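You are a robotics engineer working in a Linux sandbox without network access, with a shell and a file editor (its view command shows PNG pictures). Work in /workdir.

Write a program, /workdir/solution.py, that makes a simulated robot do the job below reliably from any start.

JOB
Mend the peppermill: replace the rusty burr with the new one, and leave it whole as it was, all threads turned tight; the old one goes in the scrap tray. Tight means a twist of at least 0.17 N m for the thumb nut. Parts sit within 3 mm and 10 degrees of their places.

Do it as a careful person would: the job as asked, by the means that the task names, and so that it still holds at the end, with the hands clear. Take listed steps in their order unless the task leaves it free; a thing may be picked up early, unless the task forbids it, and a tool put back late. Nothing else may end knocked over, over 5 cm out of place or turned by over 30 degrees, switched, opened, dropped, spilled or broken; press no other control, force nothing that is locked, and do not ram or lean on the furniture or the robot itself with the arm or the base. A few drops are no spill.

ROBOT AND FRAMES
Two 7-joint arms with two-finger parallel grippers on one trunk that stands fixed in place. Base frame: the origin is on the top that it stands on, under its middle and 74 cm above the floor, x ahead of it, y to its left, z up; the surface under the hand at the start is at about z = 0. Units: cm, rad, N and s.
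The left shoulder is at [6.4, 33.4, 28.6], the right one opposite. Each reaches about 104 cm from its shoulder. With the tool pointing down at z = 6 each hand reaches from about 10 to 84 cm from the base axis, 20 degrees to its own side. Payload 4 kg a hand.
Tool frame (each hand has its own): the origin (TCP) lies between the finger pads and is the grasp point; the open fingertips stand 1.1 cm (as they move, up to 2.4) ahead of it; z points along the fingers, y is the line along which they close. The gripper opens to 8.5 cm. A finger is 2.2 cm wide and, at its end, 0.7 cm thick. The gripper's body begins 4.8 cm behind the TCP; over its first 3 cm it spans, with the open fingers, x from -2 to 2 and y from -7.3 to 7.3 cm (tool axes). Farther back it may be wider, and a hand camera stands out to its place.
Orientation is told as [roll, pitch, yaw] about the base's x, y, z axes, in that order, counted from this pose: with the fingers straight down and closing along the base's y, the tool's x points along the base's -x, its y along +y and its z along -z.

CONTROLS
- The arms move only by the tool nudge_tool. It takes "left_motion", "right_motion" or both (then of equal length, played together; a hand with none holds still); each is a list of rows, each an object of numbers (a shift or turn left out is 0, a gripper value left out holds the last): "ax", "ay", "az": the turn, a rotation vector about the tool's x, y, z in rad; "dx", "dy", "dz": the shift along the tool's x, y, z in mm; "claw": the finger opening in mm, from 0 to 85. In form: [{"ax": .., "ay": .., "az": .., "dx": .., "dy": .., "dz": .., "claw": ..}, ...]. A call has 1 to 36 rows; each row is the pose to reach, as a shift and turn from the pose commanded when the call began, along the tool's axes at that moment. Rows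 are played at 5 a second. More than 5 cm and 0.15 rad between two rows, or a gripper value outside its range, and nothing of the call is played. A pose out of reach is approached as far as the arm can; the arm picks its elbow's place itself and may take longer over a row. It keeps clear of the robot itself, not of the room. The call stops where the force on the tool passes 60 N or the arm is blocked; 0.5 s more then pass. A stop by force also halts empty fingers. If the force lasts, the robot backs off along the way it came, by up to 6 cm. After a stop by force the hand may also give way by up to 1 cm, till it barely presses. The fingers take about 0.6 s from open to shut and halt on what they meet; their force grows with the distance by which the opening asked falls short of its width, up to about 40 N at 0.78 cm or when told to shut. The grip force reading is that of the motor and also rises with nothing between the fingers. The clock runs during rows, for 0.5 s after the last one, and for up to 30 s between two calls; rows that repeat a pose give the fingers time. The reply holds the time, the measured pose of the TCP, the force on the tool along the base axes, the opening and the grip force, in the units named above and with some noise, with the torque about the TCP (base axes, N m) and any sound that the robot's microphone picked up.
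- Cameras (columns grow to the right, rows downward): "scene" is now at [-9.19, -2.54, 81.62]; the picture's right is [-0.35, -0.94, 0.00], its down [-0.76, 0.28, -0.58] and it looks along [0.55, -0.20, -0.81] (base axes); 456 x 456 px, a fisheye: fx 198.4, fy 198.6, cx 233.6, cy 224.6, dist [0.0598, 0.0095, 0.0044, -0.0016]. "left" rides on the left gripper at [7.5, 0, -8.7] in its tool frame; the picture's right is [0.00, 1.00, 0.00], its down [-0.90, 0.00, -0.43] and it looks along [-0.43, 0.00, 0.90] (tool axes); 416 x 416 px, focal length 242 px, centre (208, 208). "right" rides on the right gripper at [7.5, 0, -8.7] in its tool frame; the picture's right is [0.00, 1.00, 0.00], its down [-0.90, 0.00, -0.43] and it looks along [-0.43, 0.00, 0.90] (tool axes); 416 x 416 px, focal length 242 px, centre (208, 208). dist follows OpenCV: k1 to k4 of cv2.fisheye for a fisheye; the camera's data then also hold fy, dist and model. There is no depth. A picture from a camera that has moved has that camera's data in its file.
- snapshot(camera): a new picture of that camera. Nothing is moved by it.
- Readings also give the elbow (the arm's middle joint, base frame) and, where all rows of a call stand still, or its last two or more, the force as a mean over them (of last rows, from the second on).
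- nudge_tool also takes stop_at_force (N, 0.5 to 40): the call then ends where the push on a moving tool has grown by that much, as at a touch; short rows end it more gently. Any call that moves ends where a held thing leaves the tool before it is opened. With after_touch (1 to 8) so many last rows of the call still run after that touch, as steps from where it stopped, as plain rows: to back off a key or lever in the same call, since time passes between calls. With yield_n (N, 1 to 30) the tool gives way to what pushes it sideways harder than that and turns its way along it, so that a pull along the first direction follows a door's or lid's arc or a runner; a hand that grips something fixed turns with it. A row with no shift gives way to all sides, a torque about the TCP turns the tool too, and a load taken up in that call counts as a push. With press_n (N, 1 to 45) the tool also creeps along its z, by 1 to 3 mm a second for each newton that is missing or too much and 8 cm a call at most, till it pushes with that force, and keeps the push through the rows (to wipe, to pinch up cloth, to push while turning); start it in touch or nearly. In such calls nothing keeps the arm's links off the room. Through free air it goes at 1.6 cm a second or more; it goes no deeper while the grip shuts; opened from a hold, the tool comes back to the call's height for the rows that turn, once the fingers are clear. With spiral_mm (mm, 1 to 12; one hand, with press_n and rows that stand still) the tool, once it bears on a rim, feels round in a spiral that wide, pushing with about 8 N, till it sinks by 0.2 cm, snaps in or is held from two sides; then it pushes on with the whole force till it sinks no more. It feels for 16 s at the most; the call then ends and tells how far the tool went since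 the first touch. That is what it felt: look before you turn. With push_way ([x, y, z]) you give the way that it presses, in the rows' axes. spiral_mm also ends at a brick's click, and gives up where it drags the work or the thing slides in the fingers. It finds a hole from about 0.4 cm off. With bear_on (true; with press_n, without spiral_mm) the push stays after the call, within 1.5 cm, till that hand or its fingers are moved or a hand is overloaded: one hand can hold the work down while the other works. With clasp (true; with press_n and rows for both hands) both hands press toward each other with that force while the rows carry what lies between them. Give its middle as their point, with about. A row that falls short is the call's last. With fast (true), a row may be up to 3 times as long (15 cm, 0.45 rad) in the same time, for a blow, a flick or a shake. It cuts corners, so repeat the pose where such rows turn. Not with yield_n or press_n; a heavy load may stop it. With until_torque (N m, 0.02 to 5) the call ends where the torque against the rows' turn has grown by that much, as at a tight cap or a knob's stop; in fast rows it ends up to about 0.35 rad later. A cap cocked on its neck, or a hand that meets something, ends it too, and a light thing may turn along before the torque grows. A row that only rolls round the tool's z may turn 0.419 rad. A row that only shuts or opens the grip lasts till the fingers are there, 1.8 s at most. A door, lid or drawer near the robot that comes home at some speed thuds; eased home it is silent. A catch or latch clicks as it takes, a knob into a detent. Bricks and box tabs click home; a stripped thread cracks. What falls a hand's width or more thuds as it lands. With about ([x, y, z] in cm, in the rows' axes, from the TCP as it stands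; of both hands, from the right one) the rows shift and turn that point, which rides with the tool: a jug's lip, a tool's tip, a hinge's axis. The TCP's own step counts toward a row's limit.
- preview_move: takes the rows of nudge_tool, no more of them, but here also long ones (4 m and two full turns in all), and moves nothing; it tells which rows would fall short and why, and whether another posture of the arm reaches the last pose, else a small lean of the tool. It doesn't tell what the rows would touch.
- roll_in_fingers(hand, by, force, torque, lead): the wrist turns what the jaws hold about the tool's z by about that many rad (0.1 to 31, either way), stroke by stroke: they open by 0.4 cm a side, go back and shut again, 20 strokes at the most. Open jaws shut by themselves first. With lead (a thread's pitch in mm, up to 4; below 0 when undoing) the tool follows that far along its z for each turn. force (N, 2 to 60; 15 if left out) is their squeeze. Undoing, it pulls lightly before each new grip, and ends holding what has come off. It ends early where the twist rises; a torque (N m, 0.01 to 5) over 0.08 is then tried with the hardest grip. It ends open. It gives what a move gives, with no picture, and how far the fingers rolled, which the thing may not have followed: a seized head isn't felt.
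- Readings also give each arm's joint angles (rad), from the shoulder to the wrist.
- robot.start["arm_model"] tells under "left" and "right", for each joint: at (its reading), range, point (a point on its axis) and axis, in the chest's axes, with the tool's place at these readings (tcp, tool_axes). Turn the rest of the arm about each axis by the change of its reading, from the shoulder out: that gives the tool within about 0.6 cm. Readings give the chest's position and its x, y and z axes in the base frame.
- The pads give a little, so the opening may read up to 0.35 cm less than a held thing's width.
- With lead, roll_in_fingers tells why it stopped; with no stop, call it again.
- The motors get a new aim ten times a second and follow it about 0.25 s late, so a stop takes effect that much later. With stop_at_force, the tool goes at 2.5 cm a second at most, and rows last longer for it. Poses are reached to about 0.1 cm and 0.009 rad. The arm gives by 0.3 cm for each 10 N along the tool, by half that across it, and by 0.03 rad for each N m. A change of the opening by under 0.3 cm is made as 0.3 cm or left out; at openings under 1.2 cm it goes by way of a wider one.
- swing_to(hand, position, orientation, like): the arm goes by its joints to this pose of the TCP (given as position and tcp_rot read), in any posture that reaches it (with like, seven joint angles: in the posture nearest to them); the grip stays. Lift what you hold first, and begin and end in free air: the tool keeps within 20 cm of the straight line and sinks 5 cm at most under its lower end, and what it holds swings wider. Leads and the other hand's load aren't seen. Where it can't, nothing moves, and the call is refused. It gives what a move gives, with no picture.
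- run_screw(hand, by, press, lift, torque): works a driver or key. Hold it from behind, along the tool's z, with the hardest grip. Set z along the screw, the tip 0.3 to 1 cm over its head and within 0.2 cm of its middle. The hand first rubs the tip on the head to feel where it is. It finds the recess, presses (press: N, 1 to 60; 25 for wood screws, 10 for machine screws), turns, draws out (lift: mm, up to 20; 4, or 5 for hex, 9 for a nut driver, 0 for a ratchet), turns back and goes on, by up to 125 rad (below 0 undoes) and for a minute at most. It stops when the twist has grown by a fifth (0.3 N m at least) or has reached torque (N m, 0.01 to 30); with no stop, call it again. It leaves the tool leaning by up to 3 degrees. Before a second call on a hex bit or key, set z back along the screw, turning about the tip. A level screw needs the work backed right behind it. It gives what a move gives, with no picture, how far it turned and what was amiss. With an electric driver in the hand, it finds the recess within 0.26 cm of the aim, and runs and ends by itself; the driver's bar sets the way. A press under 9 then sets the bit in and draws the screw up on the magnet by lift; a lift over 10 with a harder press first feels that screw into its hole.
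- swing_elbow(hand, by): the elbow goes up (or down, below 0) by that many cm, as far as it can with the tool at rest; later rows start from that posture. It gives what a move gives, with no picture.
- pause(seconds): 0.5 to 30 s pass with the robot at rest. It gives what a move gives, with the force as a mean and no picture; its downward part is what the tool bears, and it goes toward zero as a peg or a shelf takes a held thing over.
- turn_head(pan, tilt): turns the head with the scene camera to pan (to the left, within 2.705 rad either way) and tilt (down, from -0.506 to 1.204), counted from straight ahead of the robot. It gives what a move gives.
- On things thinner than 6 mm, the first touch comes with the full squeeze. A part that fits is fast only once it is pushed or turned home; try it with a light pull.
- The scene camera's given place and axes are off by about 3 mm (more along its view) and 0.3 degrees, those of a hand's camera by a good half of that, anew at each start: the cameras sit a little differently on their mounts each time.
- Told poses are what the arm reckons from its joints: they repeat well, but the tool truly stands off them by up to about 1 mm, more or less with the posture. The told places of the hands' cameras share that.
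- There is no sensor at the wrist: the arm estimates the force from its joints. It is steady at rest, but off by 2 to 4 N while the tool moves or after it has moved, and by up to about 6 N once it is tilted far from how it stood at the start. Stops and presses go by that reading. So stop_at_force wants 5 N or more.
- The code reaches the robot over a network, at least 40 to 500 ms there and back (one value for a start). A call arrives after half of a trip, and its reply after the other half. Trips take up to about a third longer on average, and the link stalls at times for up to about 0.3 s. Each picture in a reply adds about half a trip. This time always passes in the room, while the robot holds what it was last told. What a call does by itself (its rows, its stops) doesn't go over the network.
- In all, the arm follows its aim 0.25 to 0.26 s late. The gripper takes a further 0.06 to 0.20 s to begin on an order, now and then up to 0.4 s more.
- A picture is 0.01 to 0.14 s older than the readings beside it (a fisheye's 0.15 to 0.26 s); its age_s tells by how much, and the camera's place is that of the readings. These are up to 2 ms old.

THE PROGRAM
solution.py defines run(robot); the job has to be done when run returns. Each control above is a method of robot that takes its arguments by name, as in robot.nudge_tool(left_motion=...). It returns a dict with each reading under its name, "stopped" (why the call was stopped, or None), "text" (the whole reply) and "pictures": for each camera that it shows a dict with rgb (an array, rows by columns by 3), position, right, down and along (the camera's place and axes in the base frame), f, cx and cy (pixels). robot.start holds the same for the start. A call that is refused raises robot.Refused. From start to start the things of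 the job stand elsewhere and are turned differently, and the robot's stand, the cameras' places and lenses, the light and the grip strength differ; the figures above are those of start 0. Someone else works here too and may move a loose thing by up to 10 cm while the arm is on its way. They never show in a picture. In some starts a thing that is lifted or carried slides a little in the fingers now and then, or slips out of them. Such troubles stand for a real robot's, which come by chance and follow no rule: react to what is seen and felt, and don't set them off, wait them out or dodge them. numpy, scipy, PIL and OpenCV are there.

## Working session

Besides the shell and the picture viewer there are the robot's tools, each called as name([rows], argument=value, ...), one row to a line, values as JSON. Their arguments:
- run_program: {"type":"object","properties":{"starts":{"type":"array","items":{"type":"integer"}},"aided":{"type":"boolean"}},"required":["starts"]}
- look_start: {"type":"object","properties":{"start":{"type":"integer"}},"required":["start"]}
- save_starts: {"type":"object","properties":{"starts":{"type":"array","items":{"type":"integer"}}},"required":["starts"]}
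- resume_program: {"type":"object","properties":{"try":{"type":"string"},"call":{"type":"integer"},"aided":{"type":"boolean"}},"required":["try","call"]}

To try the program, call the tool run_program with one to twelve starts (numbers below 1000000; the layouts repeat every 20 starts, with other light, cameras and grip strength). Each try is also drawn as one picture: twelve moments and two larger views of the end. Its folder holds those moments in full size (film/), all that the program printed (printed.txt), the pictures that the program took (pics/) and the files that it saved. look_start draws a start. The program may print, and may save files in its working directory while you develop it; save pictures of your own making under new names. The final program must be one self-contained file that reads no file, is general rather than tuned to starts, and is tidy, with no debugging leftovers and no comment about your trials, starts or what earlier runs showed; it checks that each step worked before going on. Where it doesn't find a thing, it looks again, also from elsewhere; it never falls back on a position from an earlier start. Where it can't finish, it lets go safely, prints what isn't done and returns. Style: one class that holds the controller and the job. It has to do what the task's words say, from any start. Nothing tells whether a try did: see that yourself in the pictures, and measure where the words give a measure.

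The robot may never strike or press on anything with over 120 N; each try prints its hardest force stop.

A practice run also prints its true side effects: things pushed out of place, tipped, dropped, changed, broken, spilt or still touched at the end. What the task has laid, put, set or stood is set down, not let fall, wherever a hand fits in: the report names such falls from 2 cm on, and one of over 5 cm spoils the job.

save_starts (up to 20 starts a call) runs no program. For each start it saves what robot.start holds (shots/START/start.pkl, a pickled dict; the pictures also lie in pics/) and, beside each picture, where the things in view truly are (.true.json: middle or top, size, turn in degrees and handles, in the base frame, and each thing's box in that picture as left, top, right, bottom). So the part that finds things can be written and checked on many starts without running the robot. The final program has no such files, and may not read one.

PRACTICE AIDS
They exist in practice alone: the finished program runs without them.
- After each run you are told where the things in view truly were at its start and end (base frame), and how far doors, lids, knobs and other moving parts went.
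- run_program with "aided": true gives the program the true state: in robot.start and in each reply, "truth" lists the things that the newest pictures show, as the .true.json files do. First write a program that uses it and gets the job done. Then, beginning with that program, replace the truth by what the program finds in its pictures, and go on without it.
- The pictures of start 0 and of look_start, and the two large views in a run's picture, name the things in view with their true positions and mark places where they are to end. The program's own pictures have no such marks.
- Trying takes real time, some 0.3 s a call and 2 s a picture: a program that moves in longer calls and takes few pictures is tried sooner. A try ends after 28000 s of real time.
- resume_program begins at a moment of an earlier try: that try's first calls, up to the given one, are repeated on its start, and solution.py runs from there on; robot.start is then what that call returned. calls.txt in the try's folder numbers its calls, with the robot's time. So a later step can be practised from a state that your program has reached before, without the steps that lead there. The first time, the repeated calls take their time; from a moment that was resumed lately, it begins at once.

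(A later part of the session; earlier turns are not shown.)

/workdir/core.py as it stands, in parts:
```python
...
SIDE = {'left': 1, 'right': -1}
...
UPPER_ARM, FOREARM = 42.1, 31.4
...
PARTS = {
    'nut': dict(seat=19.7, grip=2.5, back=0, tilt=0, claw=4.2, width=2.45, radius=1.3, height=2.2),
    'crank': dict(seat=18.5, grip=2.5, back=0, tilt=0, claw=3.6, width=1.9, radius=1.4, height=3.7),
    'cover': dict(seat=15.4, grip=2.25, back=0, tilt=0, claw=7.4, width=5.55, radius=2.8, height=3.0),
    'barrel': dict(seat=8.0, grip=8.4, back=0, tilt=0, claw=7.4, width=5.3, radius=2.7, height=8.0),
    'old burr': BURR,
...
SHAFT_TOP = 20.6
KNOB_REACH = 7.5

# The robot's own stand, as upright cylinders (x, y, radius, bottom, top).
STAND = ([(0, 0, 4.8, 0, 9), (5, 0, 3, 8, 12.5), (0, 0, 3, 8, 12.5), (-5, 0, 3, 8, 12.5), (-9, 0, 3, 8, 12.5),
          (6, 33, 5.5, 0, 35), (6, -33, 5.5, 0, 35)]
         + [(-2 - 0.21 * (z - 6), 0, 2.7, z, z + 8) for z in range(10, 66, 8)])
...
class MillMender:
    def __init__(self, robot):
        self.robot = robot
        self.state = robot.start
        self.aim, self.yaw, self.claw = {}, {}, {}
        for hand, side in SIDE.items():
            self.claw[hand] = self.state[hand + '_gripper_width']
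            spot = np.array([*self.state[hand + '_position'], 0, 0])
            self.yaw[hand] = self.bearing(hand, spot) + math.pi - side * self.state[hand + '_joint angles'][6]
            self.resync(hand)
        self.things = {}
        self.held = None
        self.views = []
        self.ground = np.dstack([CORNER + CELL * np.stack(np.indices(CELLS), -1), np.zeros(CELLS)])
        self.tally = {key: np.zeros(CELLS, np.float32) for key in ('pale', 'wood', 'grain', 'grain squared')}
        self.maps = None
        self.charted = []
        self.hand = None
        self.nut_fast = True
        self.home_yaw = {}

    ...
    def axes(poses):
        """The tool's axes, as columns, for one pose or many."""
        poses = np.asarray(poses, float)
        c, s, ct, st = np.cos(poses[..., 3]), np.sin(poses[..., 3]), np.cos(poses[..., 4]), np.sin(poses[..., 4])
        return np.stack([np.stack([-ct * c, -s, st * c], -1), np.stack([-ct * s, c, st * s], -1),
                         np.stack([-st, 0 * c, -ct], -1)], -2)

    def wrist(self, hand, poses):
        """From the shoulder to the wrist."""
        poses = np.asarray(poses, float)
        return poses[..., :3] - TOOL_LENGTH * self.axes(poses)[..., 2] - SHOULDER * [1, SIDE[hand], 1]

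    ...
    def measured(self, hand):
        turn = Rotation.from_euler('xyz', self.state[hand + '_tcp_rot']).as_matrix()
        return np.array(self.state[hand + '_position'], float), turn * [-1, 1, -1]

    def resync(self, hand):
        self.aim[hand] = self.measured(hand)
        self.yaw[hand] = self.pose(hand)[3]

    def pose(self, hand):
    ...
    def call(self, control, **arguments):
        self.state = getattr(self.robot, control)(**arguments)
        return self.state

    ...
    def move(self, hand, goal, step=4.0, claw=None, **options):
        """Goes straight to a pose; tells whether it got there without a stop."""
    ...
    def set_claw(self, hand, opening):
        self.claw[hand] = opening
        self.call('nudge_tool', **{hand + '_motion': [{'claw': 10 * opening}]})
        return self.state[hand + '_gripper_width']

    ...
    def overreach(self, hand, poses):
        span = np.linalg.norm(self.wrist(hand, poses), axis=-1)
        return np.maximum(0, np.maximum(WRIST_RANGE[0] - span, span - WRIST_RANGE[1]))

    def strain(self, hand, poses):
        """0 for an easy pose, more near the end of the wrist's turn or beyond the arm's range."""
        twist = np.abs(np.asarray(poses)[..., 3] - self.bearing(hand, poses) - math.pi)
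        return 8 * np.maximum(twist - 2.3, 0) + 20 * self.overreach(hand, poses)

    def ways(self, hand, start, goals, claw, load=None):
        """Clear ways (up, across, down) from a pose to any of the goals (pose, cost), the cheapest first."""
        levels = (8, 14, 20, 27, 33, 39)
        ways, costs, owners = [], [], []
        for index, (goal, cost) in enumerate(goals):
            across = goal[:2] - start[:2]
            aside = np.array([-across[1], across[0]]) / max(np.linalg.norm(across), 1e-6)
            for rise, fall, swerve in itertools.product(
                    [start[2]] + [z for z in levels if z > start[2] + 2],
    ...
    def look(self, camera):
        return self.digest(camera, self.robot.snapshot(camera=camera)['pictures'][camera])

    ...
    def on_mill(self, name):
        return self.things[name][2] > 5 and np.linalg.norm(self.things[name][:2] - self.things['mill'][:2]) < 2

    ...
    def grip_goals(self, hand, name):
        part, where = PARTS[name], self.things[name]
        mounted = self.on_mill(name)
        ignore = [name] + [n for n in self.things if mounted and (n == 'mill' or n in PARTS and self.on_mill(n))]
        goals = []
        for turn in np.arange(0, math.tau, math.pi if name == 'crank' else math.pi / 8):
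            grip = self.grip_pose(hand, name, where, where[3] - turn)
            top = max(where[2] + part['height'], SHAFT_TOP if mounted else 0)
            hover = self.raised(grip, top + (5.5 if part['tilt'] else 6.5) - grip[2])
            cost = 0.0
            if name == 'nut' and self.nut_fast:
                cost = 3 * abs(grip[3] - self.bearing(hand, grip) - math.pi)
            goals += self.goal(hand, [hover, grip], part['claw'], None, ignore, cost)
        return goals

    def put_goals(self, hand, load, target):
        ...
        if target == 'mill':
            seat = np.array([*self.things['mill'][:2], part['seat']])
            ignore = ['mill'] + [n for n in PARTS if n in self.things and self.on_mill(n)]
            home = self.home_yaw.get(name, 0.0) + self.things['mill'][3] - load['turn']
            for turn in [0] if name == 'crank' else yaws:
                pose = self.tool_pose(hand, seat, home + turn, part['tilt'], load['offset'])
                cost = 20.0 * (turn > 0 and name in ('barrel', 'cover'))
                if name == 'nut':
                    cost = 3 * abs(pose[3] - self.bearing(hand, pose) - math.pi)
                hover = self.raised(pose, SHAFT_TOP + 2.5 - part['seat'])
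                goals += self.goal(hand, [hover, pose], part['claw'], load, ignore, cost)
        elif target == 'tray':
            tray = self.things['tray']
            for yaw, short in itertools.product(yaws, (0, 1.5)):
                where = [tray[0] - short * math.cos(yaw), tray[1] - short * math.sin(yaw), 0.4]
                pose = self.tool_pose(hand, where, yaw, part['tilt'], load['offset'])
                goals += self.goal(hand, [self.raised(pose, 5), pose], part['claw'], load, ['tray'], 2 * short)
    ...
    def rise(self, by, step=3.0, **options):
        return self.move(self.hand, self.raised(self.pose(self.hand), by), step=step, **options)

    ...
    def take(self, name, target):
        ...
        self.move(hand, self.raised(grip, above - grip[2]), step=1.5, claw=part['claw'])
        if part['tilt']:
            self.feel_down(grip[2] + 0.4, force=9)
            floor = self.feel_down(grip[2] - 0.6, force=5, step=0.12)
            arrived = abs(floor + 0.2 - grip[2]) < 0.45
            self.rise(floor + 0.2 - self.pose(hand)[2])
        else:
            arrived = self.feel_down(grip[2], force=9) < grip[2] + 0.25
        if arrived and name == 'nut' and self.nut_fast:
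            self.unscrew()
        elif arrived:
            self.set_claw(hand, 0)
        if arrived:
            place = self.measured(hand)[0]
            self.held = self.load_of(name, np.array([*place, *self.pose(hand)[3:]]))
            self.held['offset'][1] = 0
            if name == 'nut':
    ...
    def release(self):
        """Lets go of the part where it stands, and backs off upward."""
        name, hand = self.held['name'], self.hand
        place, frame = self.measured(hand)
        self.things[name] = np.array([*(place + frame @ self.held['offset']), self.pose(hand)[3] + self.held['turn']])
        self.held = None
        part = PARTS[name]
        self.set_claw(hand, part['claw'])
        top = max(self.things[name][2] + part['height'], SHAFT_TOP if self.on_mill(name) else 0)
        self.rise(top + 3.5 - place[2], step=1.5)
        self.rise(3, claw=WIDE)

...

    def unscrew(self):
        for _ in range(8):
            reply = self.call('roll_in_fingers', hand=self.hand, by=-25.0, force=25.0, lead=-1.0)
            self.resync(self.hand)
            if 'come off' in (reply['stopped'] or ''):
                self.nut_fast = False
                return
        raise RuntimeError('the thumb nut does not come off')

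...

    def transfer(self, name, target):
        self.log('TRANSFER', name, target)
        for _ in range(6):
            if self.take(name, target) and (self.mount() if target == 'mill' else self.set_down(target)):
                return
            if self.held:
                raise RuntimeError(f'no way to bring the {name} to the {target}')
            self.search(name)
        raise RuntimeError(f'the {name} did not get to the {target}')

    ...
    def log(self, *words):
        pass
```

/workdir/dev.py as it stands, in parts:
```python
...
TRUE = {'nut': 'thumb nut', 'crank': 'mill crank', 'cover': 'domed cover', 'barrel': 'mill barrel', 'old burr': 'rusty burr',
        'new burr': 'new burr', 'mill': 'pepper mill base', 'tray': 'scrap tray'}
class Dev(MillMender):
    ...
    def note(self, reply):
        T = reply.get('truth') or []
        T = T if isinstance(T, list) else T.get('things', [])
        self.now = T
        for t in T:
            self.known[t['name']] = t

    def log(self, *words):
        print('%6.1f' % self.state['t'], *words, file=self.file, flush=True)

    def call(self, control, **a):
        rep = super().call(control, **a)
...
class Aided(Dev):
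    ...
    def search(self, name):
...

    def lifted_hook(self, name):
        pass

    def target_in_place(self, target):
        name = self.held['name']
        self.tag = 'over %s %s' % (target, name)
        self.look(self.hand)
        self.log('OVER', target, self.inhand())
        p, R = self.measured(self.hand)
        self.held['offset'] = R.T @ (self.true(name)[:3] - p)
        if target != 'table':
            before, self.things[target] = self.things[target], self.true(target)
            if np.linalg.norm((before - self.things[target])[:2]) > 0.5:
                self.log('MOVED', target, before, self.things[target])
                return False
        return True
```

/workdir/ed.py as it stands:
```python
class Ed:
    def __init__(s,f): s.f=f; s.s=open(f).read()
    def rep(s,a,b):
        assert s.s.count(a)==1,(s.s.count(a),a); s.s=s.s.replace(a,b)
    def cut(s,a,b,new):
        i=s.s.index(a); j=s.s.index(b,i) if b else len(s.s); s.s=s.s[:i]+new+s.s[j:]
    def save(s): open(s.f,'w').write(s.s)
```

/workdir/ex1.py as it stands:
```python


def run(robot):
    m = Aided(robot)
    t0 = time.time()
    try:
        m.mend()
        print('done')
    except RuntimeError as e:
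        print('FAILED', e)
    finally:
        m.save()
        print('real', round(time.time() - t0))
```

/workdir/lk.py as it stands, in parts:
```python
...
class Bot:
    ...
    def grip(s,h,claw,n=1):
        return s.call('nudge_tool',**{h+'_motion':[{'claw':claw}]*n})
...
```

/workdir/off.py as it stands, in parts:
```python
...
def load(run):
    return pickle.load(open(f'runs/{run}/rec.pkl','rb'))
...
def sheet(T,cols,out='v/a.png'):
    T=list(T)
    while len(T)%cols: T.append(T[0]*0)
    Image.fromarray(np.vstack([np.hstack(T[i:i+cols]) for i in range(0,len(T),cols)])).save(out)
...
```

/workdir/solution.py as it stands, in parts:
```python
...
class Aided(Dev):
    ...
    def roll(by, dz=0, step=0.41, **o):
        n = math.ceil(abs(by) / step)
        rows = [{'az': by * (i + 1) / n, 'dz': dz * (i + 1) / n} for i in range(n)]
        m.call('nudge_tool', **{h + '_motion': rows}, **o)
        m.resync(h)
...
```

```bash
cd /workdir && python3 - <<'EOF'
import pickle,re,collections
st=pickle.load(open('shots/0/start.pkl','rb'))
am=st['arm_model']
for h in ('left','right'):
    print(h, {k:v for k,v in am[h].items() if k!='joints'} if isinstance(am[h],dict) else am[h])
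    for j in am[h].get('joints',[]): print(j)
for s in (7,18):
    L=open(f'runs/016_start{s}/log.txt').read().split('\n')
    c=collections.Counter(); cur=''
    for l in L:
        if 'TRANSFER' in l: cur=l.split('TRANSFER')[1]
        if 'refused' in l:
            m=re.search(r'\(row \d+: ([^;(]*)',l)
            c[(cur,m.group(1) if m else l[:60])]+=1
    print(s); [print('  ',k,v) for k,v in c.items()]
EOF
grep -v refused runs/016_start18/log.txt | tail -n 32 | cut -c1-220; grep refused runs/016_start18/log.txt | tail -n 4 | cut -c1-240
```

```text
left {'at': [0.80948, 0.35168, 0.05515, 0.90757, -0.01955, 1.88321, 2.37853], 'range': [[-3.05433, 3.05433], [-2.19911, 2.19911], [-3.05433, 3.05433], [0.03491, 2.53073], [-3.05433, 3.05433], [-2.04204, 2.04204], [-3.05433, 3.05433]], 'point': [[6.0, 33.0, -12.83], [6.39, 33.37, 0.0], [11.85, 28.56, 19.75], [16.41, 22.85, 39.49], [30.3, 8.67, 45.88], [37.57, 1.68, 49.13], [37.55, 1.68, 32.38]], 'axis': [[0.0, 0.0, -1.0], [0.724, 0.6898, 0.0], [0.2376, -0.2494, 0.9388], [0.6872, 0.7263, 0.019], [0.6873, -0.6583, 0.3069], [0.6916, 0.7223, 0.0004], [0.0, 0.0005, -1.0]], 'slides': [False, False, False, False, False, False, False], 'tcp': [37.55, 1.69, 18.18], 'tool_axes': [[-1.0, 0.0007, 0.0], [0.0007, 1.0, 0.0005], [0.0, 0.0005, -1.0]]}
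right {'at': [1.39434, -0.38275, 0.89343, 1.57115, 0.30299, 1.80729, 2.67524], 'range': [[-3.05433, 3.05433], [-2.19911, 2.19911], [-3.05433, 3.05433], [0.03491, 2.53073], [-3.05433, 3.05433], [-2.04204, 2.04204], [-3.05433, 3.05433]], 'point': [[6.0, -33.0, -12.83], [6.53, -33.09, 0.0], [5.78, -40.94, 19.52], [4.09, -48.15, 39.22], [21.89, -38.55, 44.28], [31.09, -33.92, 46.75], [31.07, -33.89, 30.01]], 'axis': [[0.0, 0.0, 1.0], [-0.9845, 0.1756, 0.0], [0.0656, 0.3676, -0.9277], [-0.49, 0.8217, 0.291], [-0.8693, -0.4356, -0.2337], [-0.4482, 0.8939, 0.0009], [0.001, -0.0005, 1.0]], 'slides': [False, False, False, False, False, False, False], 'tcp': [31.05, -33.88, 15.8], 'tool_axes': [[-1.0, 0.0016, 0.001], [0.0016, 1.0, 0.0005], [-0.001, 0.0005, -1.0]]}
7
   (' nut table', 'joint 6, 7 at its end ') 9
   (' crank table', 'joint 6, 7 at its end ') 19
   (' crank table', 'joint 7 at its end ') 2
   (' cover table', 'joint 6, 7 at its end ') 108
   (' cover table', 'joint 7 at its end ') 6
   (' cover table', "the arm would meet the robot's body") 7
   (' barrel table', 'the arm would meet the other arm') 11
   (' barrel table', 'joint 7 at its end ') 2
   (' barrel table', 'joint 6, 7 at its end ') 2
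   (' old burr tray', 'the arm would meet the other arm') 6
   (' old burr tray', 'joint 6 at its end ') 2
   (' nut mill', 'joint 7 at its end ') 22
   (' nut mill', 'joint 6, 7 at its end ') 20
18
   (' nut table', 'joint 6, 7 at its end ') 9
   (' nut table', 'joint 7 at its end ') 1
   (' crank table', 'joint 6, 7 at its end ') 43
   (' crank table', 'joint 7 at its end ') 2
   (' cover table', 'joint 6, 7 at its end ') 219
   (' cover table', 'joint 7 at its end ') 10
   (' cover table', 'the arm would meet the other arm') 48
 249.8   . nudge r  [7.69, 11.55, 27.06] [0.002, 0.003, 2.356] F [0.4, -0.6, -1.4] w 2.48 q [0.8, 1.0, -1.8, 1.5, 1.0, 1.8, 3.1] e [31.0, -8.0, 51.0]  [in hand [0.03, -0.05, 0.56] tilt 1]
 251.1   . nudge r  [1.44, 18.08, 27.07] [0.0, -0.002, 2.355] F [0.3, -1.4, -1.9] w 2.48 q [1.1, 1.1, -1.7, 1.3, 1.1, 1.8, 3.1] e [25.0, -1.0, 49.0]  [in hand [0.03, 0.01, 0.57] tilt 1]
 253.2   . nudge r  [1.54, 18.05, 6.58] [0.0, -0.003, 2.355] F [1.6, 0.1, -0.8] w 2.48 q [1.0, 1.4, -1.6, 1.6, 1.4, 1.5, 2.9] e [28.0, 1.0, 37.0]  [in hand [0.08, -0.08, 0.48] tilt 1]
 254.9   . swing r {'by': 20.889373880433958} [1.51, 18.06, 6.61] [0.0, -0.003, 2.355] F [1.3, -0.5, 0.5] w 2.48 q [1.1, 1.1, -1.1, 1.6, 1.0, 1.2, 3.1] e [24.0, -1.0, 49.0]  right hand out of reach, approached as far as 
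 254.9 OVER table [in hand [0.04, -0.02, 0.51] tilt 1]
 256.1   . nudge r  [1.49, 18.14, 4.59] [0.002, -0.003, 2.355] F [0.7, -1.0, -0.7] w 2.48 q [1.1, 1.1, -1.1, 1.6, 1.1, 1.2, 3.0] e [24.0, -0.0, 47.0]  [in hand [0.07, 0.04, -0.02] tilt 1]
 258.4   . nudge r {'stop_at_force': 6.0} [1.52, 18.05, 3.02] [0.002, -0.003, 2.355] F [2.5, -1.7, -0.4] w 2.48 q [1.1, 1.1, -1.1, 1.6, 1.1, 1.1, 3.0] e [24.0, 0.0, 47.0]  8 (right hand): TOUCH [in hand [-0.01, -0.01, 0.
 259.5   . nudge r  [1.52, 18.06, 3.01] [0.002, -0.003, 2.355] F [2.4, -1.4, -0.9] w 4.16 q [1.1, 1.1, -1.1, 1.6, 1.1, 1.1, 3.0] e [24.0, 0.0, 47.0]  
 260.6   . nudge r  [1.49, 18.08, 5.7] [0.0, -0.003, 2.355] F [2.0, 0.4, -0.7] w 4.16 q [1.1, 1.1, -1.1, 1.6, 1.1, 1.2, 3.1] e [24.0, -0.0, 48.0]  
 262.0   . nudge r  [1.51, 18.07, 8.66] [0.002, -0.002, 2.356] F [-0.1, -1.4, -0.8] w 8.53 q [1.1, 1.1, -1.2, 1.5, 1.0, 1.3, 3.1] e [25.0, -1.0, 49.0]  
 262.0 SPOT nut [ 1.6  18.    0.   -0.89] was [ 1.610e+00  1.799e+01  1.000e-02 -1.290e+00] tilt 0 mill [14.    5.    0.   -1.57]
 262.0 TRANSFER crank table
 270.5   . nudge r  [1.44, 18.04, 20.0] [0.002, -0.003, 2.356] F [0.6, -2.0, -3.1] w 8.53 q [1.0, 1.1, -1.5, 1.4, 1.1, 1.6, 3.1] e [26.0, -2.0, 49.0]  
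 272.6   . nudge r  [7.72, 11.56, 19.98] [0.002, -0.002, 2.356] F [0.2, 0.7, -1.3] w 8.53 q [0.8, 1.0, -1.6, 1.6, 1.0, 1.6, 3.1] e [32.0, -8.0, 50.0]  
 274.7   . nudge r  [13.97, 5.04, 28.64] [-0.002, -0.007, 1.569] F [-0.7, -0.5, -1.6] w 8.53 q [0.5, 0.8, -1.7, 1.7, 0.8, 1.6, 2.5] e [33.0, -20.0, 59.0]  
 276.9   . swing r {'by': 9.891021210048642} [14.01, 5.09, 28.61] [0.002, -0.003, 1.573] F [0.5, 0.2, -1.6] w 8.53 q [0.6, 0.4, -1.0, 1.7, 0.3, 1.3, 3.0] e [18.0, -25.0, 68.0]  
 276.9 SPOT crank [14.    5.08 18.5  -1.57] was [14.    5.   18.5  -1.57] tilt 5 mill [14.    5.    0.   -1.57]
 278.6   . nudge r  [13.94, 5.14, 25.3] [0.002, -0.003, 1.573] F [1.6, 0.5, -0.1] w 3.56 q [0.6, 0.4, -1.0, 1.7, 0.4, 1.2, 3.0] e [20.0, -24.0, 67.0]  
 281.4   . nudge r {'stop_at_force': 9} [13.94, 5.16, 20.88] [0.003, -0.003, 1.573] F [1.2, -1.3, -0.9] w 3.56 q [0.6, 0.5, -1.1, 1.8, 0.5, 1.1, 2.8] e [23.0, -22.0, 66.0]  
 282.7   . nudge r  [13.94, 5.17, 20.9] [0.003, -0.003, 1.573] F [0.9, -1.2, -1.1] w 1.88 q [0.6, 0.5, -1.1, 1.8, 0.5, 1.1, 2.8] e [23.0, -22.0, 66.0]  
 284.8   . nudge r  [13.97, 5.16, 25.51] [0.002, -0.005, 1.573] F [0.9, -0.3, -1.3] w 1.88 q [0.6, 0.5, -1.1, 1.7, 0.5, 1.2, 2.9] e [22.0, -24.0, 66.0]  [in hand [0.0, -0.03, 0.01] tilt 5]
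 292.6   . nudge r  [4.17, 11.03, 25.6] [-0.004, -0.004, 1.964] F [0.2, -2.4, -1.2] w 1.88 q [0.9, 0.6, -1.2, 1.6, 0.6, 1.4, 2.9] e [22.0, -14.0, 63.0]  [in hand [0.07, -0.01, -0.0] tilt 5]
 294.6   . nudge r  [-5.68, 16.91, 6.29] [-0.006, 0.0, 2.36] F [1.5, -1.6, -1.6] w 1.88 q [1.3, 1.0, -1.0, 1.6, 1.0, 1.1, 3.0] e [17.0, 1.0, 51.0]  [in hand [0.05, -0.03, -0.01] tilt 5]
 295.9   . swing r {'by': 7.449418052287193} [-5.73, 16.9, 6.43] [-0.006, -0.002, 2.358] F [1.4, -1.6, -1.2] w 1.88 q [1.3, 1.0, -0.9, 1.6, 0.8, 1.0, 3.1] e [15.0, -0.0, 53.0]  right hand out of reach, approached as far 
 295.9 OVER table [in hand [0.09, -0.08, 0.03] tilt 5]
 297.3   . nudge r  [-5.67, 16.88, 4.43] [-0.004, -0.002, 2.358] F [1.2, -0.3, -1.5] w 1.88 q [1.3, 1.0, -0.9, 1.6, 0.9, 1.0, 3.0] e [16.0, 1.0, 51.0]  [in hand [0.01, 0.09, -0.0] tilt 5]
 299.8   . nudge r {'stop_at_force': 6.0} [-5.7, 16.99, 2.51] [-0.002, 0.003, 2.36] F [0.8, -0.8, 0.9] w 1.88 q [1.3, 1.0, -0.9, 1.6, 0.9, 1.0, 3.0] e [16.0, 2.0, 50.0]  9 (right hand): TOUCH [in hand [0.02, 0.08, -0.06]
 301.0   . nudge r  [-5.72, 16.88, 2.5] [-0.002, 0.003, 2.36] F [0.4, 0.1, 0.0] w 3.64 q [1.3, 1.0, -0.9, 1.6, 0.9, 1.0, 3.0] e [16.0, 2.0, 50.0]  
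 303.2   . nudge r  [-5.7, 16.93, 7.21] [0.002, -0.005, 2.358] F [-0.5, -1.0, -0.7] w 3.64 q [1.3, 1.0, -1.0, 1.6, 0.9, 1.1, 3.0] e [16.0, -0.0, 53.0]  
 304.6   . nudge r  [-5.77, 16.91, 10.23] [-0.003, -0.002, 2.36] F [0.7, -1.2, -0.5] w 8.53 q [1.3, 1.0, -1.0, 1.5, 0.9, 1.2, 3.0] e [17.0, -1.0, 53.0]  
 304.6 SPOT crank [-5.53 16.83  0.   -0.79] was [-5.51 16.92  0.08 -0.79] tilt 0 mill [14.    5.    0.   -1.57]
 304.6 TRANSFER cover table
 304.6    refused [14.   5.  27.1  4.7  0. ] left hand would fall short: row 2, 3 (row 2: the arm would meet the other arm; short by 7.7 cm and 0.209 rad; no clear posture reaches the last pose from here; it does wi
 304.6    refused [14.   5.  27.1 -1.2  0. ] left hand would fall short: row 4, 5 (row 4: the arm would meet the other arm; short by 7.6 cm and 0.559 rad; no clear posture reaches the last pose from here; it does wi
 304.6    refused [14.   5.  27.1 -1.2  0. ] left hand would fall short: row 4, 5 (row 4: the arm would meet the other arm; short by 9.9 cm and 0.593 rad; no clear posture reaches the last pose from here; it does wi
 304.6    refused [14.   5.  27.1 -1.2  0. ] left hand would fall short: row 4, 5 (row 4: the arm would meet the other arm; short by 4.9 cm and 0.436 rad; no clear posture reaches the last pose from here; it does wi
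```

```bash
cd /workdir && cat lk.py | head -95; cat kin.py
```

```text
import numpy as np, cv2, math, pickle, json
from scipy.spatial.transform import Rotation as Rot
R0 = np.diag([-1.0, 1.0, -1.0])
CAM_P = np.array([7.5, 0, -8.7])
CAM_R = np.array([[0,1,0],[-0.903,0,-0.43],[-0.43,0,0.903]]).T
def rpy2R(r): return Rot.from_euler('xyz', r).as_matrix() @ R0
def R2rpy(R): return Rot.from_matrix(R @ R0.T).as_euler('xyz')
def down(yaw): return rpy2R([0,0,yaw])
def tilt(yaw,t):
    # t>0: tool points toward yaw, camera below;  t<0: tool points away from yaw, camera above
    return Rot.from_euler('z',yaw).as_matrix()@Rot.from_euler('y',-t).as_matrix()@R0
def look_pose(eye, target, up=(0,0,1)):
    a = np.array(target,float)-eye; a/=np.linalg.norm(a)
    r = np.cross(a, up); r/=np.linalg.norm(r)
    d = np.cross(a, r)
    R = np.array([r,d,a]).T @ CAM_R.T
    R = Rot.from_matrix(R).as_matrix()
    return np.array(eye,float) - R@CAM_P, R
class Bot:
    def __init__(s, robot):
        s.r = robot; s.last = robot.start; s.n=0; s.cmd={}
        if 'left_position' not in s.last: s.last=robot.pause(seconds=0.5)
        for h in ('left','right'): s.sync(h)
    def sync(s,h): s.cmd[h]=(s.pos(h),s.rot(h))
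    def pos(s,h): return np.array(s.last[h+'_position'],float)
    def rot(s,h): return rpy2R(s.last[h+'_tcp_rot'])
    def call(s, name, **k):
        rep = getattr(s.r,name)(**k)
        if 'left_position' in rep: s.last = rep
        return rep
    def brief(s,h,tag=''):
        l=s.last
        print(tag,'t',l['t'],'p',l[h+'_position'],'r',l[h+'_tcp_rot'],'F',l[h+'_ft_force'],'T',l[h+'_wrist_torque'],'w',l[h+'_gripper_width'],'g',l[h+'_grip_force'],'stop',l['stopped'] or '')
        s.extra()
    def extra(s):
        for ln in s.last['text'].split('\n'):
            if not ln.startswith(('left_','right_','t:','chest','head pan')) and 'joints allow' not in ln: print('   >',ln)
    def rows(s,h,p,R,claw=None,step=3.0,astep=0.12):
        p0,Rc=s.cmd[h]
        d=Rc.T@(np.array(p,float)-p0); w=Rot.from_matrix(Rc.T@R).as_rotvec()
        n=max(1,int(math.ceil(max(np.linalg.norm(d)/step,np.linalg.norm(w)/astep))))
        n=min(n,36)
        rows=[]
        for i in range(1,n+1):
            f=i/n
            r=dict(dx=d[0]*f*10,dy=d[1]*f*10,dz=d[2]*f*10,ax=w[0]*f,ay=w[1]*f,az=w[2]*f)
            if claw is not None: r['claw']=claw
            rows.append({k:float(v) for k,v in r.items()})
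        return rows
    def move(s,h,p,R=None,claw=None,step=3.0,astep=0.12,**k):
        if R is None: R=s.cmd[h][1]
        rows=s.rows(h,p,R,claw,step,astep)
        rep=s.call('nudge_tool',**{h+'_motion':rows},**k)
        if rep['stopped'] or 'out of reach' in rep['text'] or 'press_n' in k: s.sync(h)
        else: s.cmd[h]=(np.array(p,float),R)
        return rep
    def by(s,h,d,**k): return s.move(h,s.cmd[h][0]+np.array(d,float),**k)
    def grip(s,h,claw,n=1):
        return s.call('nudge_tool',**{h+'_motion':[{'claw':claw}]*n})
    def swing(s,h,p,R,**k):
        rep=s.call('swing_to',hand=h,position=[float(x) for x in p],orientation=[float(x) for x in R2rpy(R)],**k)
        s.cmd[h]=(np.array(p,float),R)
        return rep
    def snap(s,c,names=()):
        rep=s.call('snapshot',camera=c)
        for t in rep.get('truth',[]) if isinstance(rep.get('truth',[]),list) else rep['truth'].get('things',[]):
            if any(n in t['name'] for n in names): print('    TRUE',t['name'],t.get('centre'),t.get('size'),t.get('yaw'),t.get('tilt'),t.get('foot_top_z'))
        return rep['pictures'][c]
L1,L2,L3=42.08,31.43,30.95
QMAX=np.array([3.054,2.199,3.054,2.531,3.054,2.042,3.054])
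def zyz(R,s):
    b=s*np.arccos(np.clip(R[...,2,2],-1,1))
    return np.arctan2(s*R[...,1,2],s*R[...,0,2]), b, np.arctan2(s*R[...,2,1],-s*R[...,2,0])
def ik(h,p,R,phi):
    """all postures for swivel angles phi: q (4,n,7), elbow (n,3), wrist"""
    sg=1 if h=='left' else -1
    S=np.array([6,33*sg,28.58]); W=np.array(p)-L3*R[:,2]
    d=np.linalg.norm(W-S); n=(W-S)/d
    c=(d*d-L1*L1-L2*L2)/(2*L1*L2)
    if abs(c)>=1: return None
    t4=np.arccos(c); a=(L1*L1-L2*L2+d*d)/(2*d); r=np.sqrt(L1*L1-a*a)
    u=np.array([0,0,1.])-n*n[2]; u/=np.linalg.norm(u); v=np.cross(n,u)
    E=S+a*n+r*(np.cos(phi)[:,None]*u+np.sin(phi)[:,None]*v)
    z3=(E-S)/L1; f=(W-E)/L2; y3=np.cross(z3,f); y3/=np.linalg.norm(y3,axis=1)[:,None]
    R3=np.stack([np.cross(y3,z3),y3,z3],-1); R4=np.stack([np.cross(y3,f),y3,f],-1)
    Rw=np.swapaxes(R4,1,2)@(R@np.diag([-1,-1,1.]))
    Q=[]
    for s1 in (1,-1):
        for s2 in (1,-1):
            a1,a2,a3=zyz(R3,s1); a5,a6,a7=zyz(Rw,s2)
            Q.append(np.stack([-sg*a1,a2,sg*a3,np.full_like(a1,t4),sg*a5,a6,sg*a7],-1))
    return np.array(Q),E,W
L1,L2,L3=42.08,31.43,30.95
QMAX=np.array([3.054,2.199,3.054,2.531,3.054,2.042,3.054])
def zyz(R,s):
    b=s*np.arccos(np.clip(R[...,2,2],-1,1))
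    return np.arctan2(s*R[...,1,2],s*R[...,0,2]), b, np.arctan2(s*R[...,2,1],-s*R[...,2,0])
def ik(h,p,R,phi):
    """all postures for swivel angles phi: q (4,n,7), elbow (n,3), wrist"""
    sg=1 if h=='left' else -1
    S=np.array([6,33*sg,28.58]); W=np.array(p)-L3*R[:,2]
    d=np.linalg.norm(W-S); n=(W-S)/d
    c=(d*d-L1*L1-L2*L2)/(2*L1*L2)
    if abs(c)>=1: return None
    t4=np.arccos(c); a=(L1*L1-L2*L2+d*d)/(2*d); r=np.sqrt(L1*L1-a*a)
    u=np.array([0,0,1.])-n*n[2]; u/=np.linalg.norm(u); v=np.cross(n,u)
    E=S+a*n+r*(np.cos(phi)[:,None]*u+np.sin(phi)[:,None]*v)
    z3=(E-S)/L1; f=(W-E)/L2; y3=np.cross(z3,f); y3/=np.linalg.norm(y3,axis=1)[:,None]
    R3=np.stack([np.cross(y3,z3),y3,z3],-1); R4=np.stack([np.cross(y3,f),y3,f],-1)
    Rw=np.swapaxes(R4,1,2)@(R@np.diag([-1,-1,1.]))
    Q=[]
    for s1 in (1,-1):
        for s2 in (1,-1):
            a1,a2,a3=zyz(R3,s1); a5,a6,a7=zyz(Rw,s2)
            Q.append(np.stack([-sg*a1,a2,sg*a3,np.full_like(a1,t4),sg*a5,a6,sg*a7],-1))
    return np.array(Q),E,W
def best_q(b,h,p,R):
    phi=np.linspace(-1.2,1.2,49)
    Q,E,W=ik(h,p,R,phi)
    m=(QMAX-np.abs(Q)).min(-1)
    cur=np.array(b.last[h+'_joint angles'])
    sc=np.minimum(m,0.5)*10-0.3*np.abs(Q-cur).sum(-1)-np.abs(phi)
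    i=np.unravel_index(sc.argmax(),sc.shape)
    return [float(x) for x in Q[i]]
def tip(w): return 1.01+math.sqrt(5.715**2-(w/2-0.53)**2)-4.34
def burr_pose(c,yaw,t,back=0.5,clear=0.15):
    R=tilt(yaw,t); f=np.array([math.cos(yaw),math.sin(yaw),0])
    corner=np.array(c,float)-back*f+[0,0,clear]
    return corner-R@np.array([1.1,0,tip(3.3)]),R
```

```bash
cd /workdir && python3 - <<'EOF'
from off import *
recs=load('016_start0')
print([(i,r['tag'],r['camera'][0]) for i,r in enumerate(recs)])
T=[]
for i,r in enumerate(recs):
    if r['tag'].startswith(('spot','grip','over')):
        im=r['picture']['rgb'][90:410,48:368].copy()
        cv2.putText(im,f"{i} {r['tag']}",(3,14),0,0.5,(255,255,0),1)
        T.append(im)
sheet(T[:20],5,'v/a.png'); sheet(T[20:],5,'v/b.png')
EOF
```

```text
[(0, 'start', 's'), (1, 'start', 'r'), (2, 'start', 'l'), (3, 'start', 'r'), (4, 'start', 'r'), (5, 'start', 'l'), (6, 'start', 'l'), (7, 'mill', 'r'), (8, 'mill', 'r'), (9, 'mill', 'r'), (10, 'mill', 'r'), (11, 'spot nut', 'r'), (12, 'over table nut', 'r'), (13, 'spot nut', 'r'), (14, 'spot crank', 'r'), (15, 'gripped crank', 'r'), (16, 'over table crank', 'r'), (17, 'spot crank', 'r'), (18, 'spot cover', 'r'), (19, 'over table cover', 'r'), (20, 'spot cover', 'r'), (21, 'spot barrel', 'r'), (22, 'over table barrel', 'r'), (23, 'spot barrel', 'r'), (24, 'spot old burr', 'r'), (25, 'gripped old burr', 'r'), (26, 'over tray old burr', 'r'), (27, 'spot old burr', 'r'), (28, 'spot new burr', 'r'), (29, 'gripped new burr', 'r'), (30, 'over mill new burr', 'r'), (31, 'spot new burr', 'r'), (32, 'spot barrel', 'r'), (33, 'over mill barrel', 'r'), (34, 'spot barrel', 'r'), (35, 'spot cover', 'r'), (36, 'over mill cover', 'r'), (37, 'spot cover', 'r'), (38, 'spot crank', 'r'), (39, 'gripped crank',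 'r'), (40, 'over mill crank', 'r'), (41, 'spot crank', 'r'), (42, 'spot nut', 'r'), (43, 'over mill nut', 'r'), (44, 'spot nut', 'r')]
```

View /workdir/v/a.png

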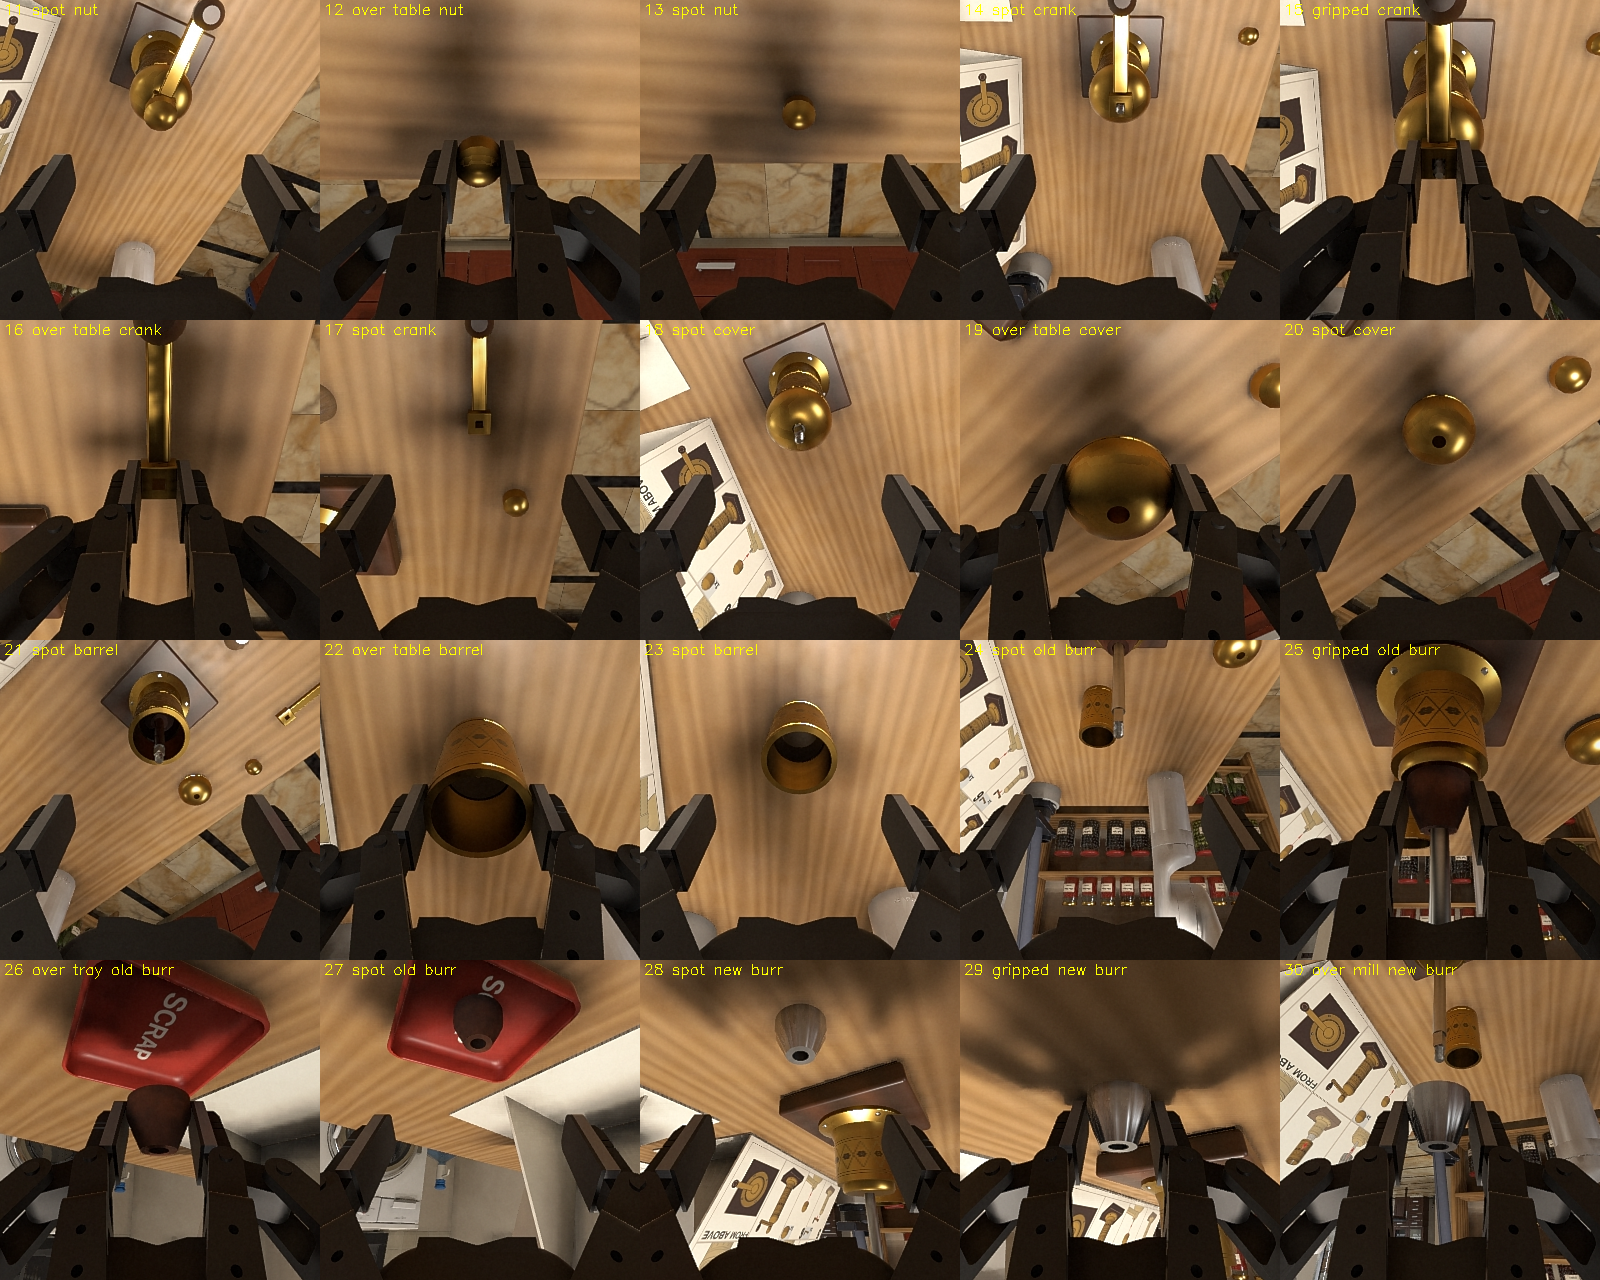

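View /workdir/v/b.png

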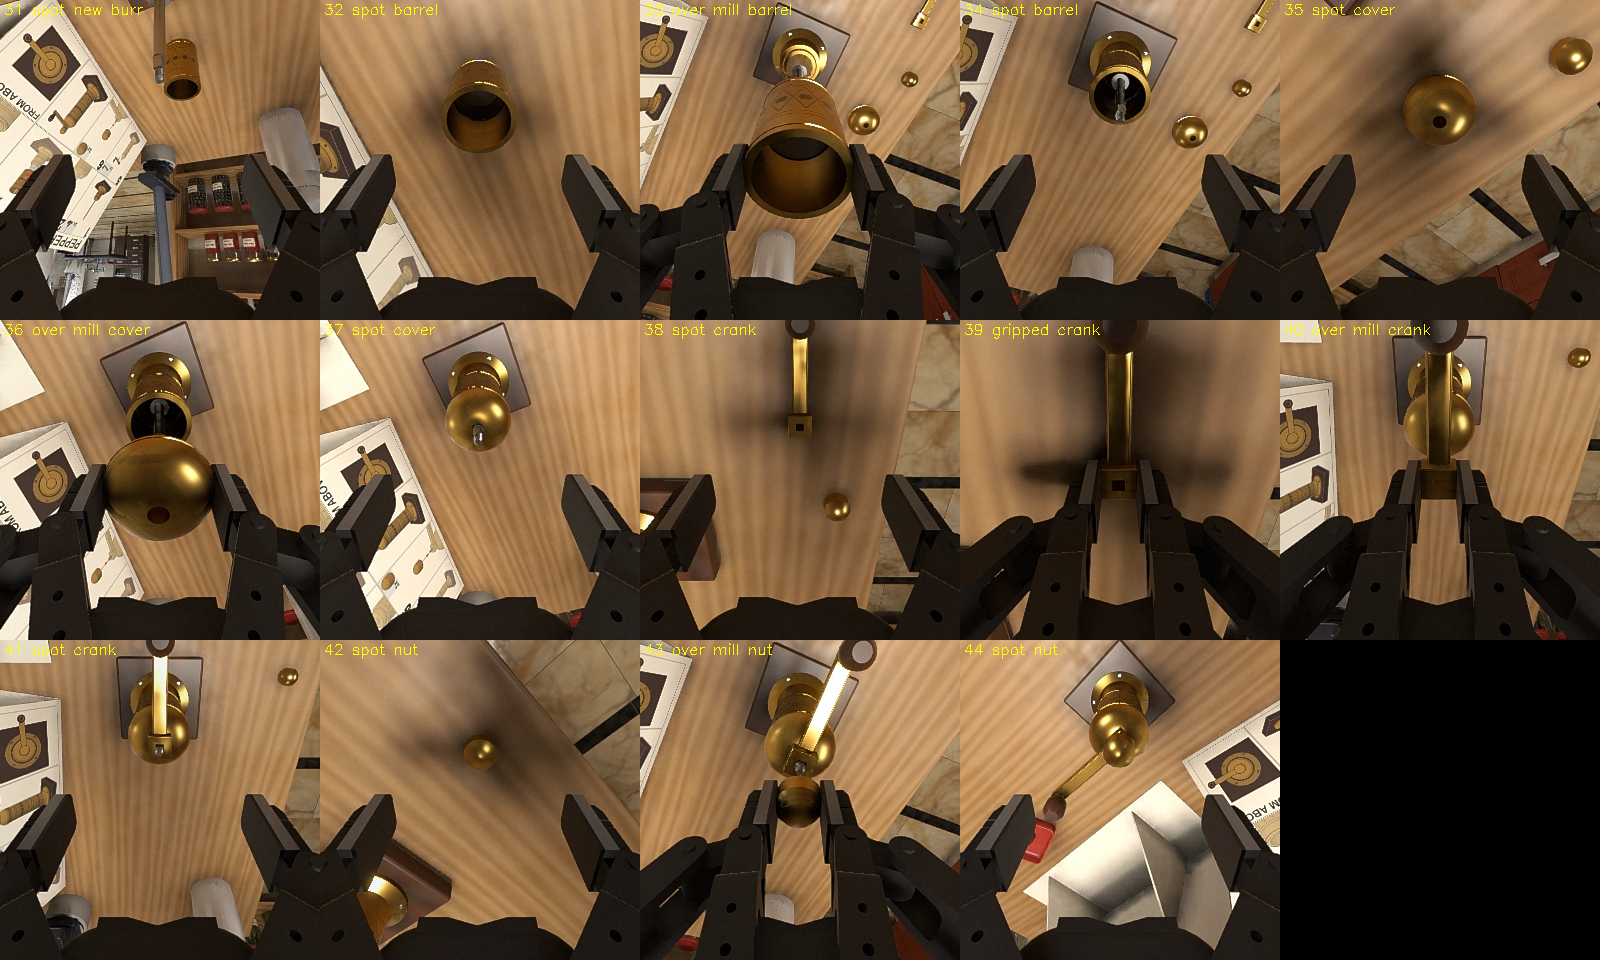

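```bash
cd /workdir && python3 - <<'EOF'
from ed import Ed
e=Ed('core.py')
e.rep("""            self.claw[hand] = self.state[hand + '_gripper_width']
            spot = np.array([*self.state[hand + '_position'], 0, 0])
            self.yaw[hand] = self.bearing(hand, spot) + math.pi - side * self.state[hand + '_joint angles'][6]
            self.resync(hand)
""","""            self.claw[hand] = self.state[hand + '_gripper_width']
            self.resync(hand)
""")
e.rep("for hand, side in SIDE.items():\n            self.claw","for hand in SIDE:\n            self.claw")
e.rep("""        self.aim[hand] = self.measured(hand)
        self.yaw[hand] = self.pose(hand)[3]
""","""        \"\"\"Takes the measured pose as the commanded one; the last joint tells how far the wrist is wound.\"\"\"
        self.aim[hand], self.yaw[hand] = self.measured(hand), 0.0
        wound = SIDE[hand] * self.state[hand + '_joint angles'][6]
        self.yaw[hand] = self.bearing(hand, self.pose(hand)) + math.pi - wound
        self.yaw[hand] = self.pose(hand)[3]
""")
e.rep("self.nut_fast = True","self.engaged = THREAD")
e.rep("KNOB_REACH = 7.5\n","KNOB_REACH = 7.5\nPITCH = 0.1\nTHREAD = 6 * math.tau\nSTROKE = 4.8\n")
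e.cut("    def strain(","    def ways(",'''    def strain(self, hand, poses):
        """0 for an easy pose, more near the ends of the wrist's travel or beyond the arm's range."""
        poses = np.asarray(poses, float)
        arm, bearing = self.wrist(hand, poses), self.bearing(hand, poses)
        span = np.linalg.norm(arm, axis=-1)
        slope = np.arcsin(arm[..., 2] / span) - np.arccos(
            np.clip((FOREARM ** 2 + span ** 2 - UPPER_ARM ** 2) / (2 * FOREARM * span), -1, 1))
        forearm = np.stack([np.cos(slope) * np.cos(bearing), np.cos(slope) * np.sin(bearing), np.sin(slope)], -1)
        bend = np.arccos(np.clip((forearm * self.axes(poses)[..., 2]).sum(-1), -1, 1))
        twist = np.abs(poses[..., 3] - bearing - math.pi)
        return 8 * np.maximum(twist - 2.3, 0) + 30 * np.maximum(bend - 1.8, 0) + 20 * self.overreach(hand, poses)

''')
e.rep("if name == 'nut' and self.nut_fast:\n                cost = 3 * abs(grip[3] - self.bearing(hand, grip) - math.pi)","if name == 'nut' and mounted:\n                cost = abs(grip[3] - self.bearing(hand, grip) - math.pi)")
e.rep("cost = 3 * abs(pose[3] - self.bearing(hand, pose) - math.pi)","cost = 2 * abs(pose[3] - self.bearing(hand, pose) - math.pi - 1)")
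e.rep("if arrived and name == 'nut' and self.nut_fast:","if arrived and name == 'nut' and self.on_mill(name):")
e.cut("    def unscrew(","    def transfer(",'''    def roll(self, to, pitch=0.0):
        """Rolls the upright hand to a yaw, rising or sinking with a thread; gives the angle turned."""
        pose = self.pose(self.hand)
        turn = to - pose[3]
        steps = np.linspace(0, -turn, 2 + int(abs(turn) / 0.4))[1:]
        rows = [dict(az=float(step), dz=float(10 * pitch * step / math.tau)) for step in steps]
        reply = self.call('nudge_tool', **{self.hand + '_motion': rows})
        end = pose + [0, 0, pitch * turn / math.tau, turn, 0]
        self.aim[self.hand], self.yaw[self.hand] = (end[:3], self.axes(end)), to
        if reply['stopped']:
            self.resync(self.hand)
        return self.yaw[self.hand] - pose[3]

    def stroke(self, way, length, grip, regrip=True):
        """Turns the thumb nut once as far as the wrist goes: off if way is 1, on if it is -1."""
        end = self.bearing(self.hand, self.pose(self.hand)) + math.pi + way * STROKE / 2
        if regrip:
            self.set_claw(self.hand, PARTS['nut']['width'] + 1.1)
            self.roll(end - way * min(length, STROKE))
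        self.set_claw(self.hand, grip)
        self.engaged -= self.roll(end, PITCH)

    def unscrew(self):
        """Turns the thumb nut off until a light pull lifts it."""
        for _ in range(16):
            if self.engaged > -0.3:
                self.stroke(1, STROKE, 0)
                continue
            self.set_claw(self.hand, 0)
            rest = self.pose(self.hand)
            if self.rise(0.8, step=0.2, stop_at_force=12):
                self.engaged = -1.0
                return
            self.move(self.hand, rest)
            self.engaged = 0.0
        raise RuntimeError('the thumb nut does not come off')

    def tighten(self):
        """Runs the thumb nut down lightly, then turns it tight and tries it once more."""
        light = PARTS['nut']['width'] - 0.35
        self.engaged = 0.0
        self.stroke(-1, STROKE, light, regrip=False)
        while self.engaged < THREAD - 2.5:
            self.stroke(-1, THREAD - 1.5 - self.engaged, light)
        self.set_claw(self.hand, PARTS['nut']['width'] + 1.1)
        self.roll(self.yaw[self.hand] + STROKE * 0.75)
        self.engaged, tight = THREAD, 0
        for _ in range(7):
            reply = self.call('roll_in_fingers', hand=self.hand, by=1.0 if tight else 10.0, force=20.0,
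                              lead=10 * PITCH, torque=0.33)
            self.resync(self.hand)
            self.tightened()
            tight += bool(reply['stopped']) or bool(tight)
            if tight == 2:
                return True
        return False

''')
e.rep("""        self.set_claw(hand, part['claw'])
        top = max(""","""        self.set_claw(hand, part['claw'])
        self.released(name)
        top = max(""")
e.save()
e=Ed('dev.py')
e.rep("""        for t in T:
            self.known[t['name']] = t
""","""        for t in T:
            o = self.known.get(t['name'])
            mine = getattr(self, 'busy', None)
            if o and 'centre' in t and t['name'] != TRUE.get(mine) and np.linalg.norm(np.subtract(o['centre'], t['centre'])) > 0.8:
                self.log('SHIFTED', t['name'], o['centre'], '->', t['centre'], o['yaw'], t['yaw'], 'tilt', t.get('tilt'))
            self.known[t['name']] = t
""")
e.rep("""    def lifted_hook(self, name):
        pass
""","""    def lifted_hook(self, name):
        pass

    def released(self, name):
        if 'burr' in name:
            self.tag = 'released ' + name
            self.look(self.hand)

    def tightened(self):
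        self.tag = 'tight'
        self.look(self.hand)
        self.log('TIGHT', self.known['thumb nut']['yaw'], self.known['thumb nut']['centre'])

    def tighten(self):
        self.tag = 'touch'
        self.look(self.hand)
        self.log('TIGHT from', self.known['thumb nut']['yaw'], self.known['thumb nut']['centre'])
        return super().tighten()

    def transfer(self, name, target):
        self.busy = name
        super().transfer(name, target)
""")
e.save()
EOF
cat core.py dev.py ex1.py > solution.py; python3 -c "import ast;ast.parse(open('solution.py').read())"
```

```text
(no output)
```

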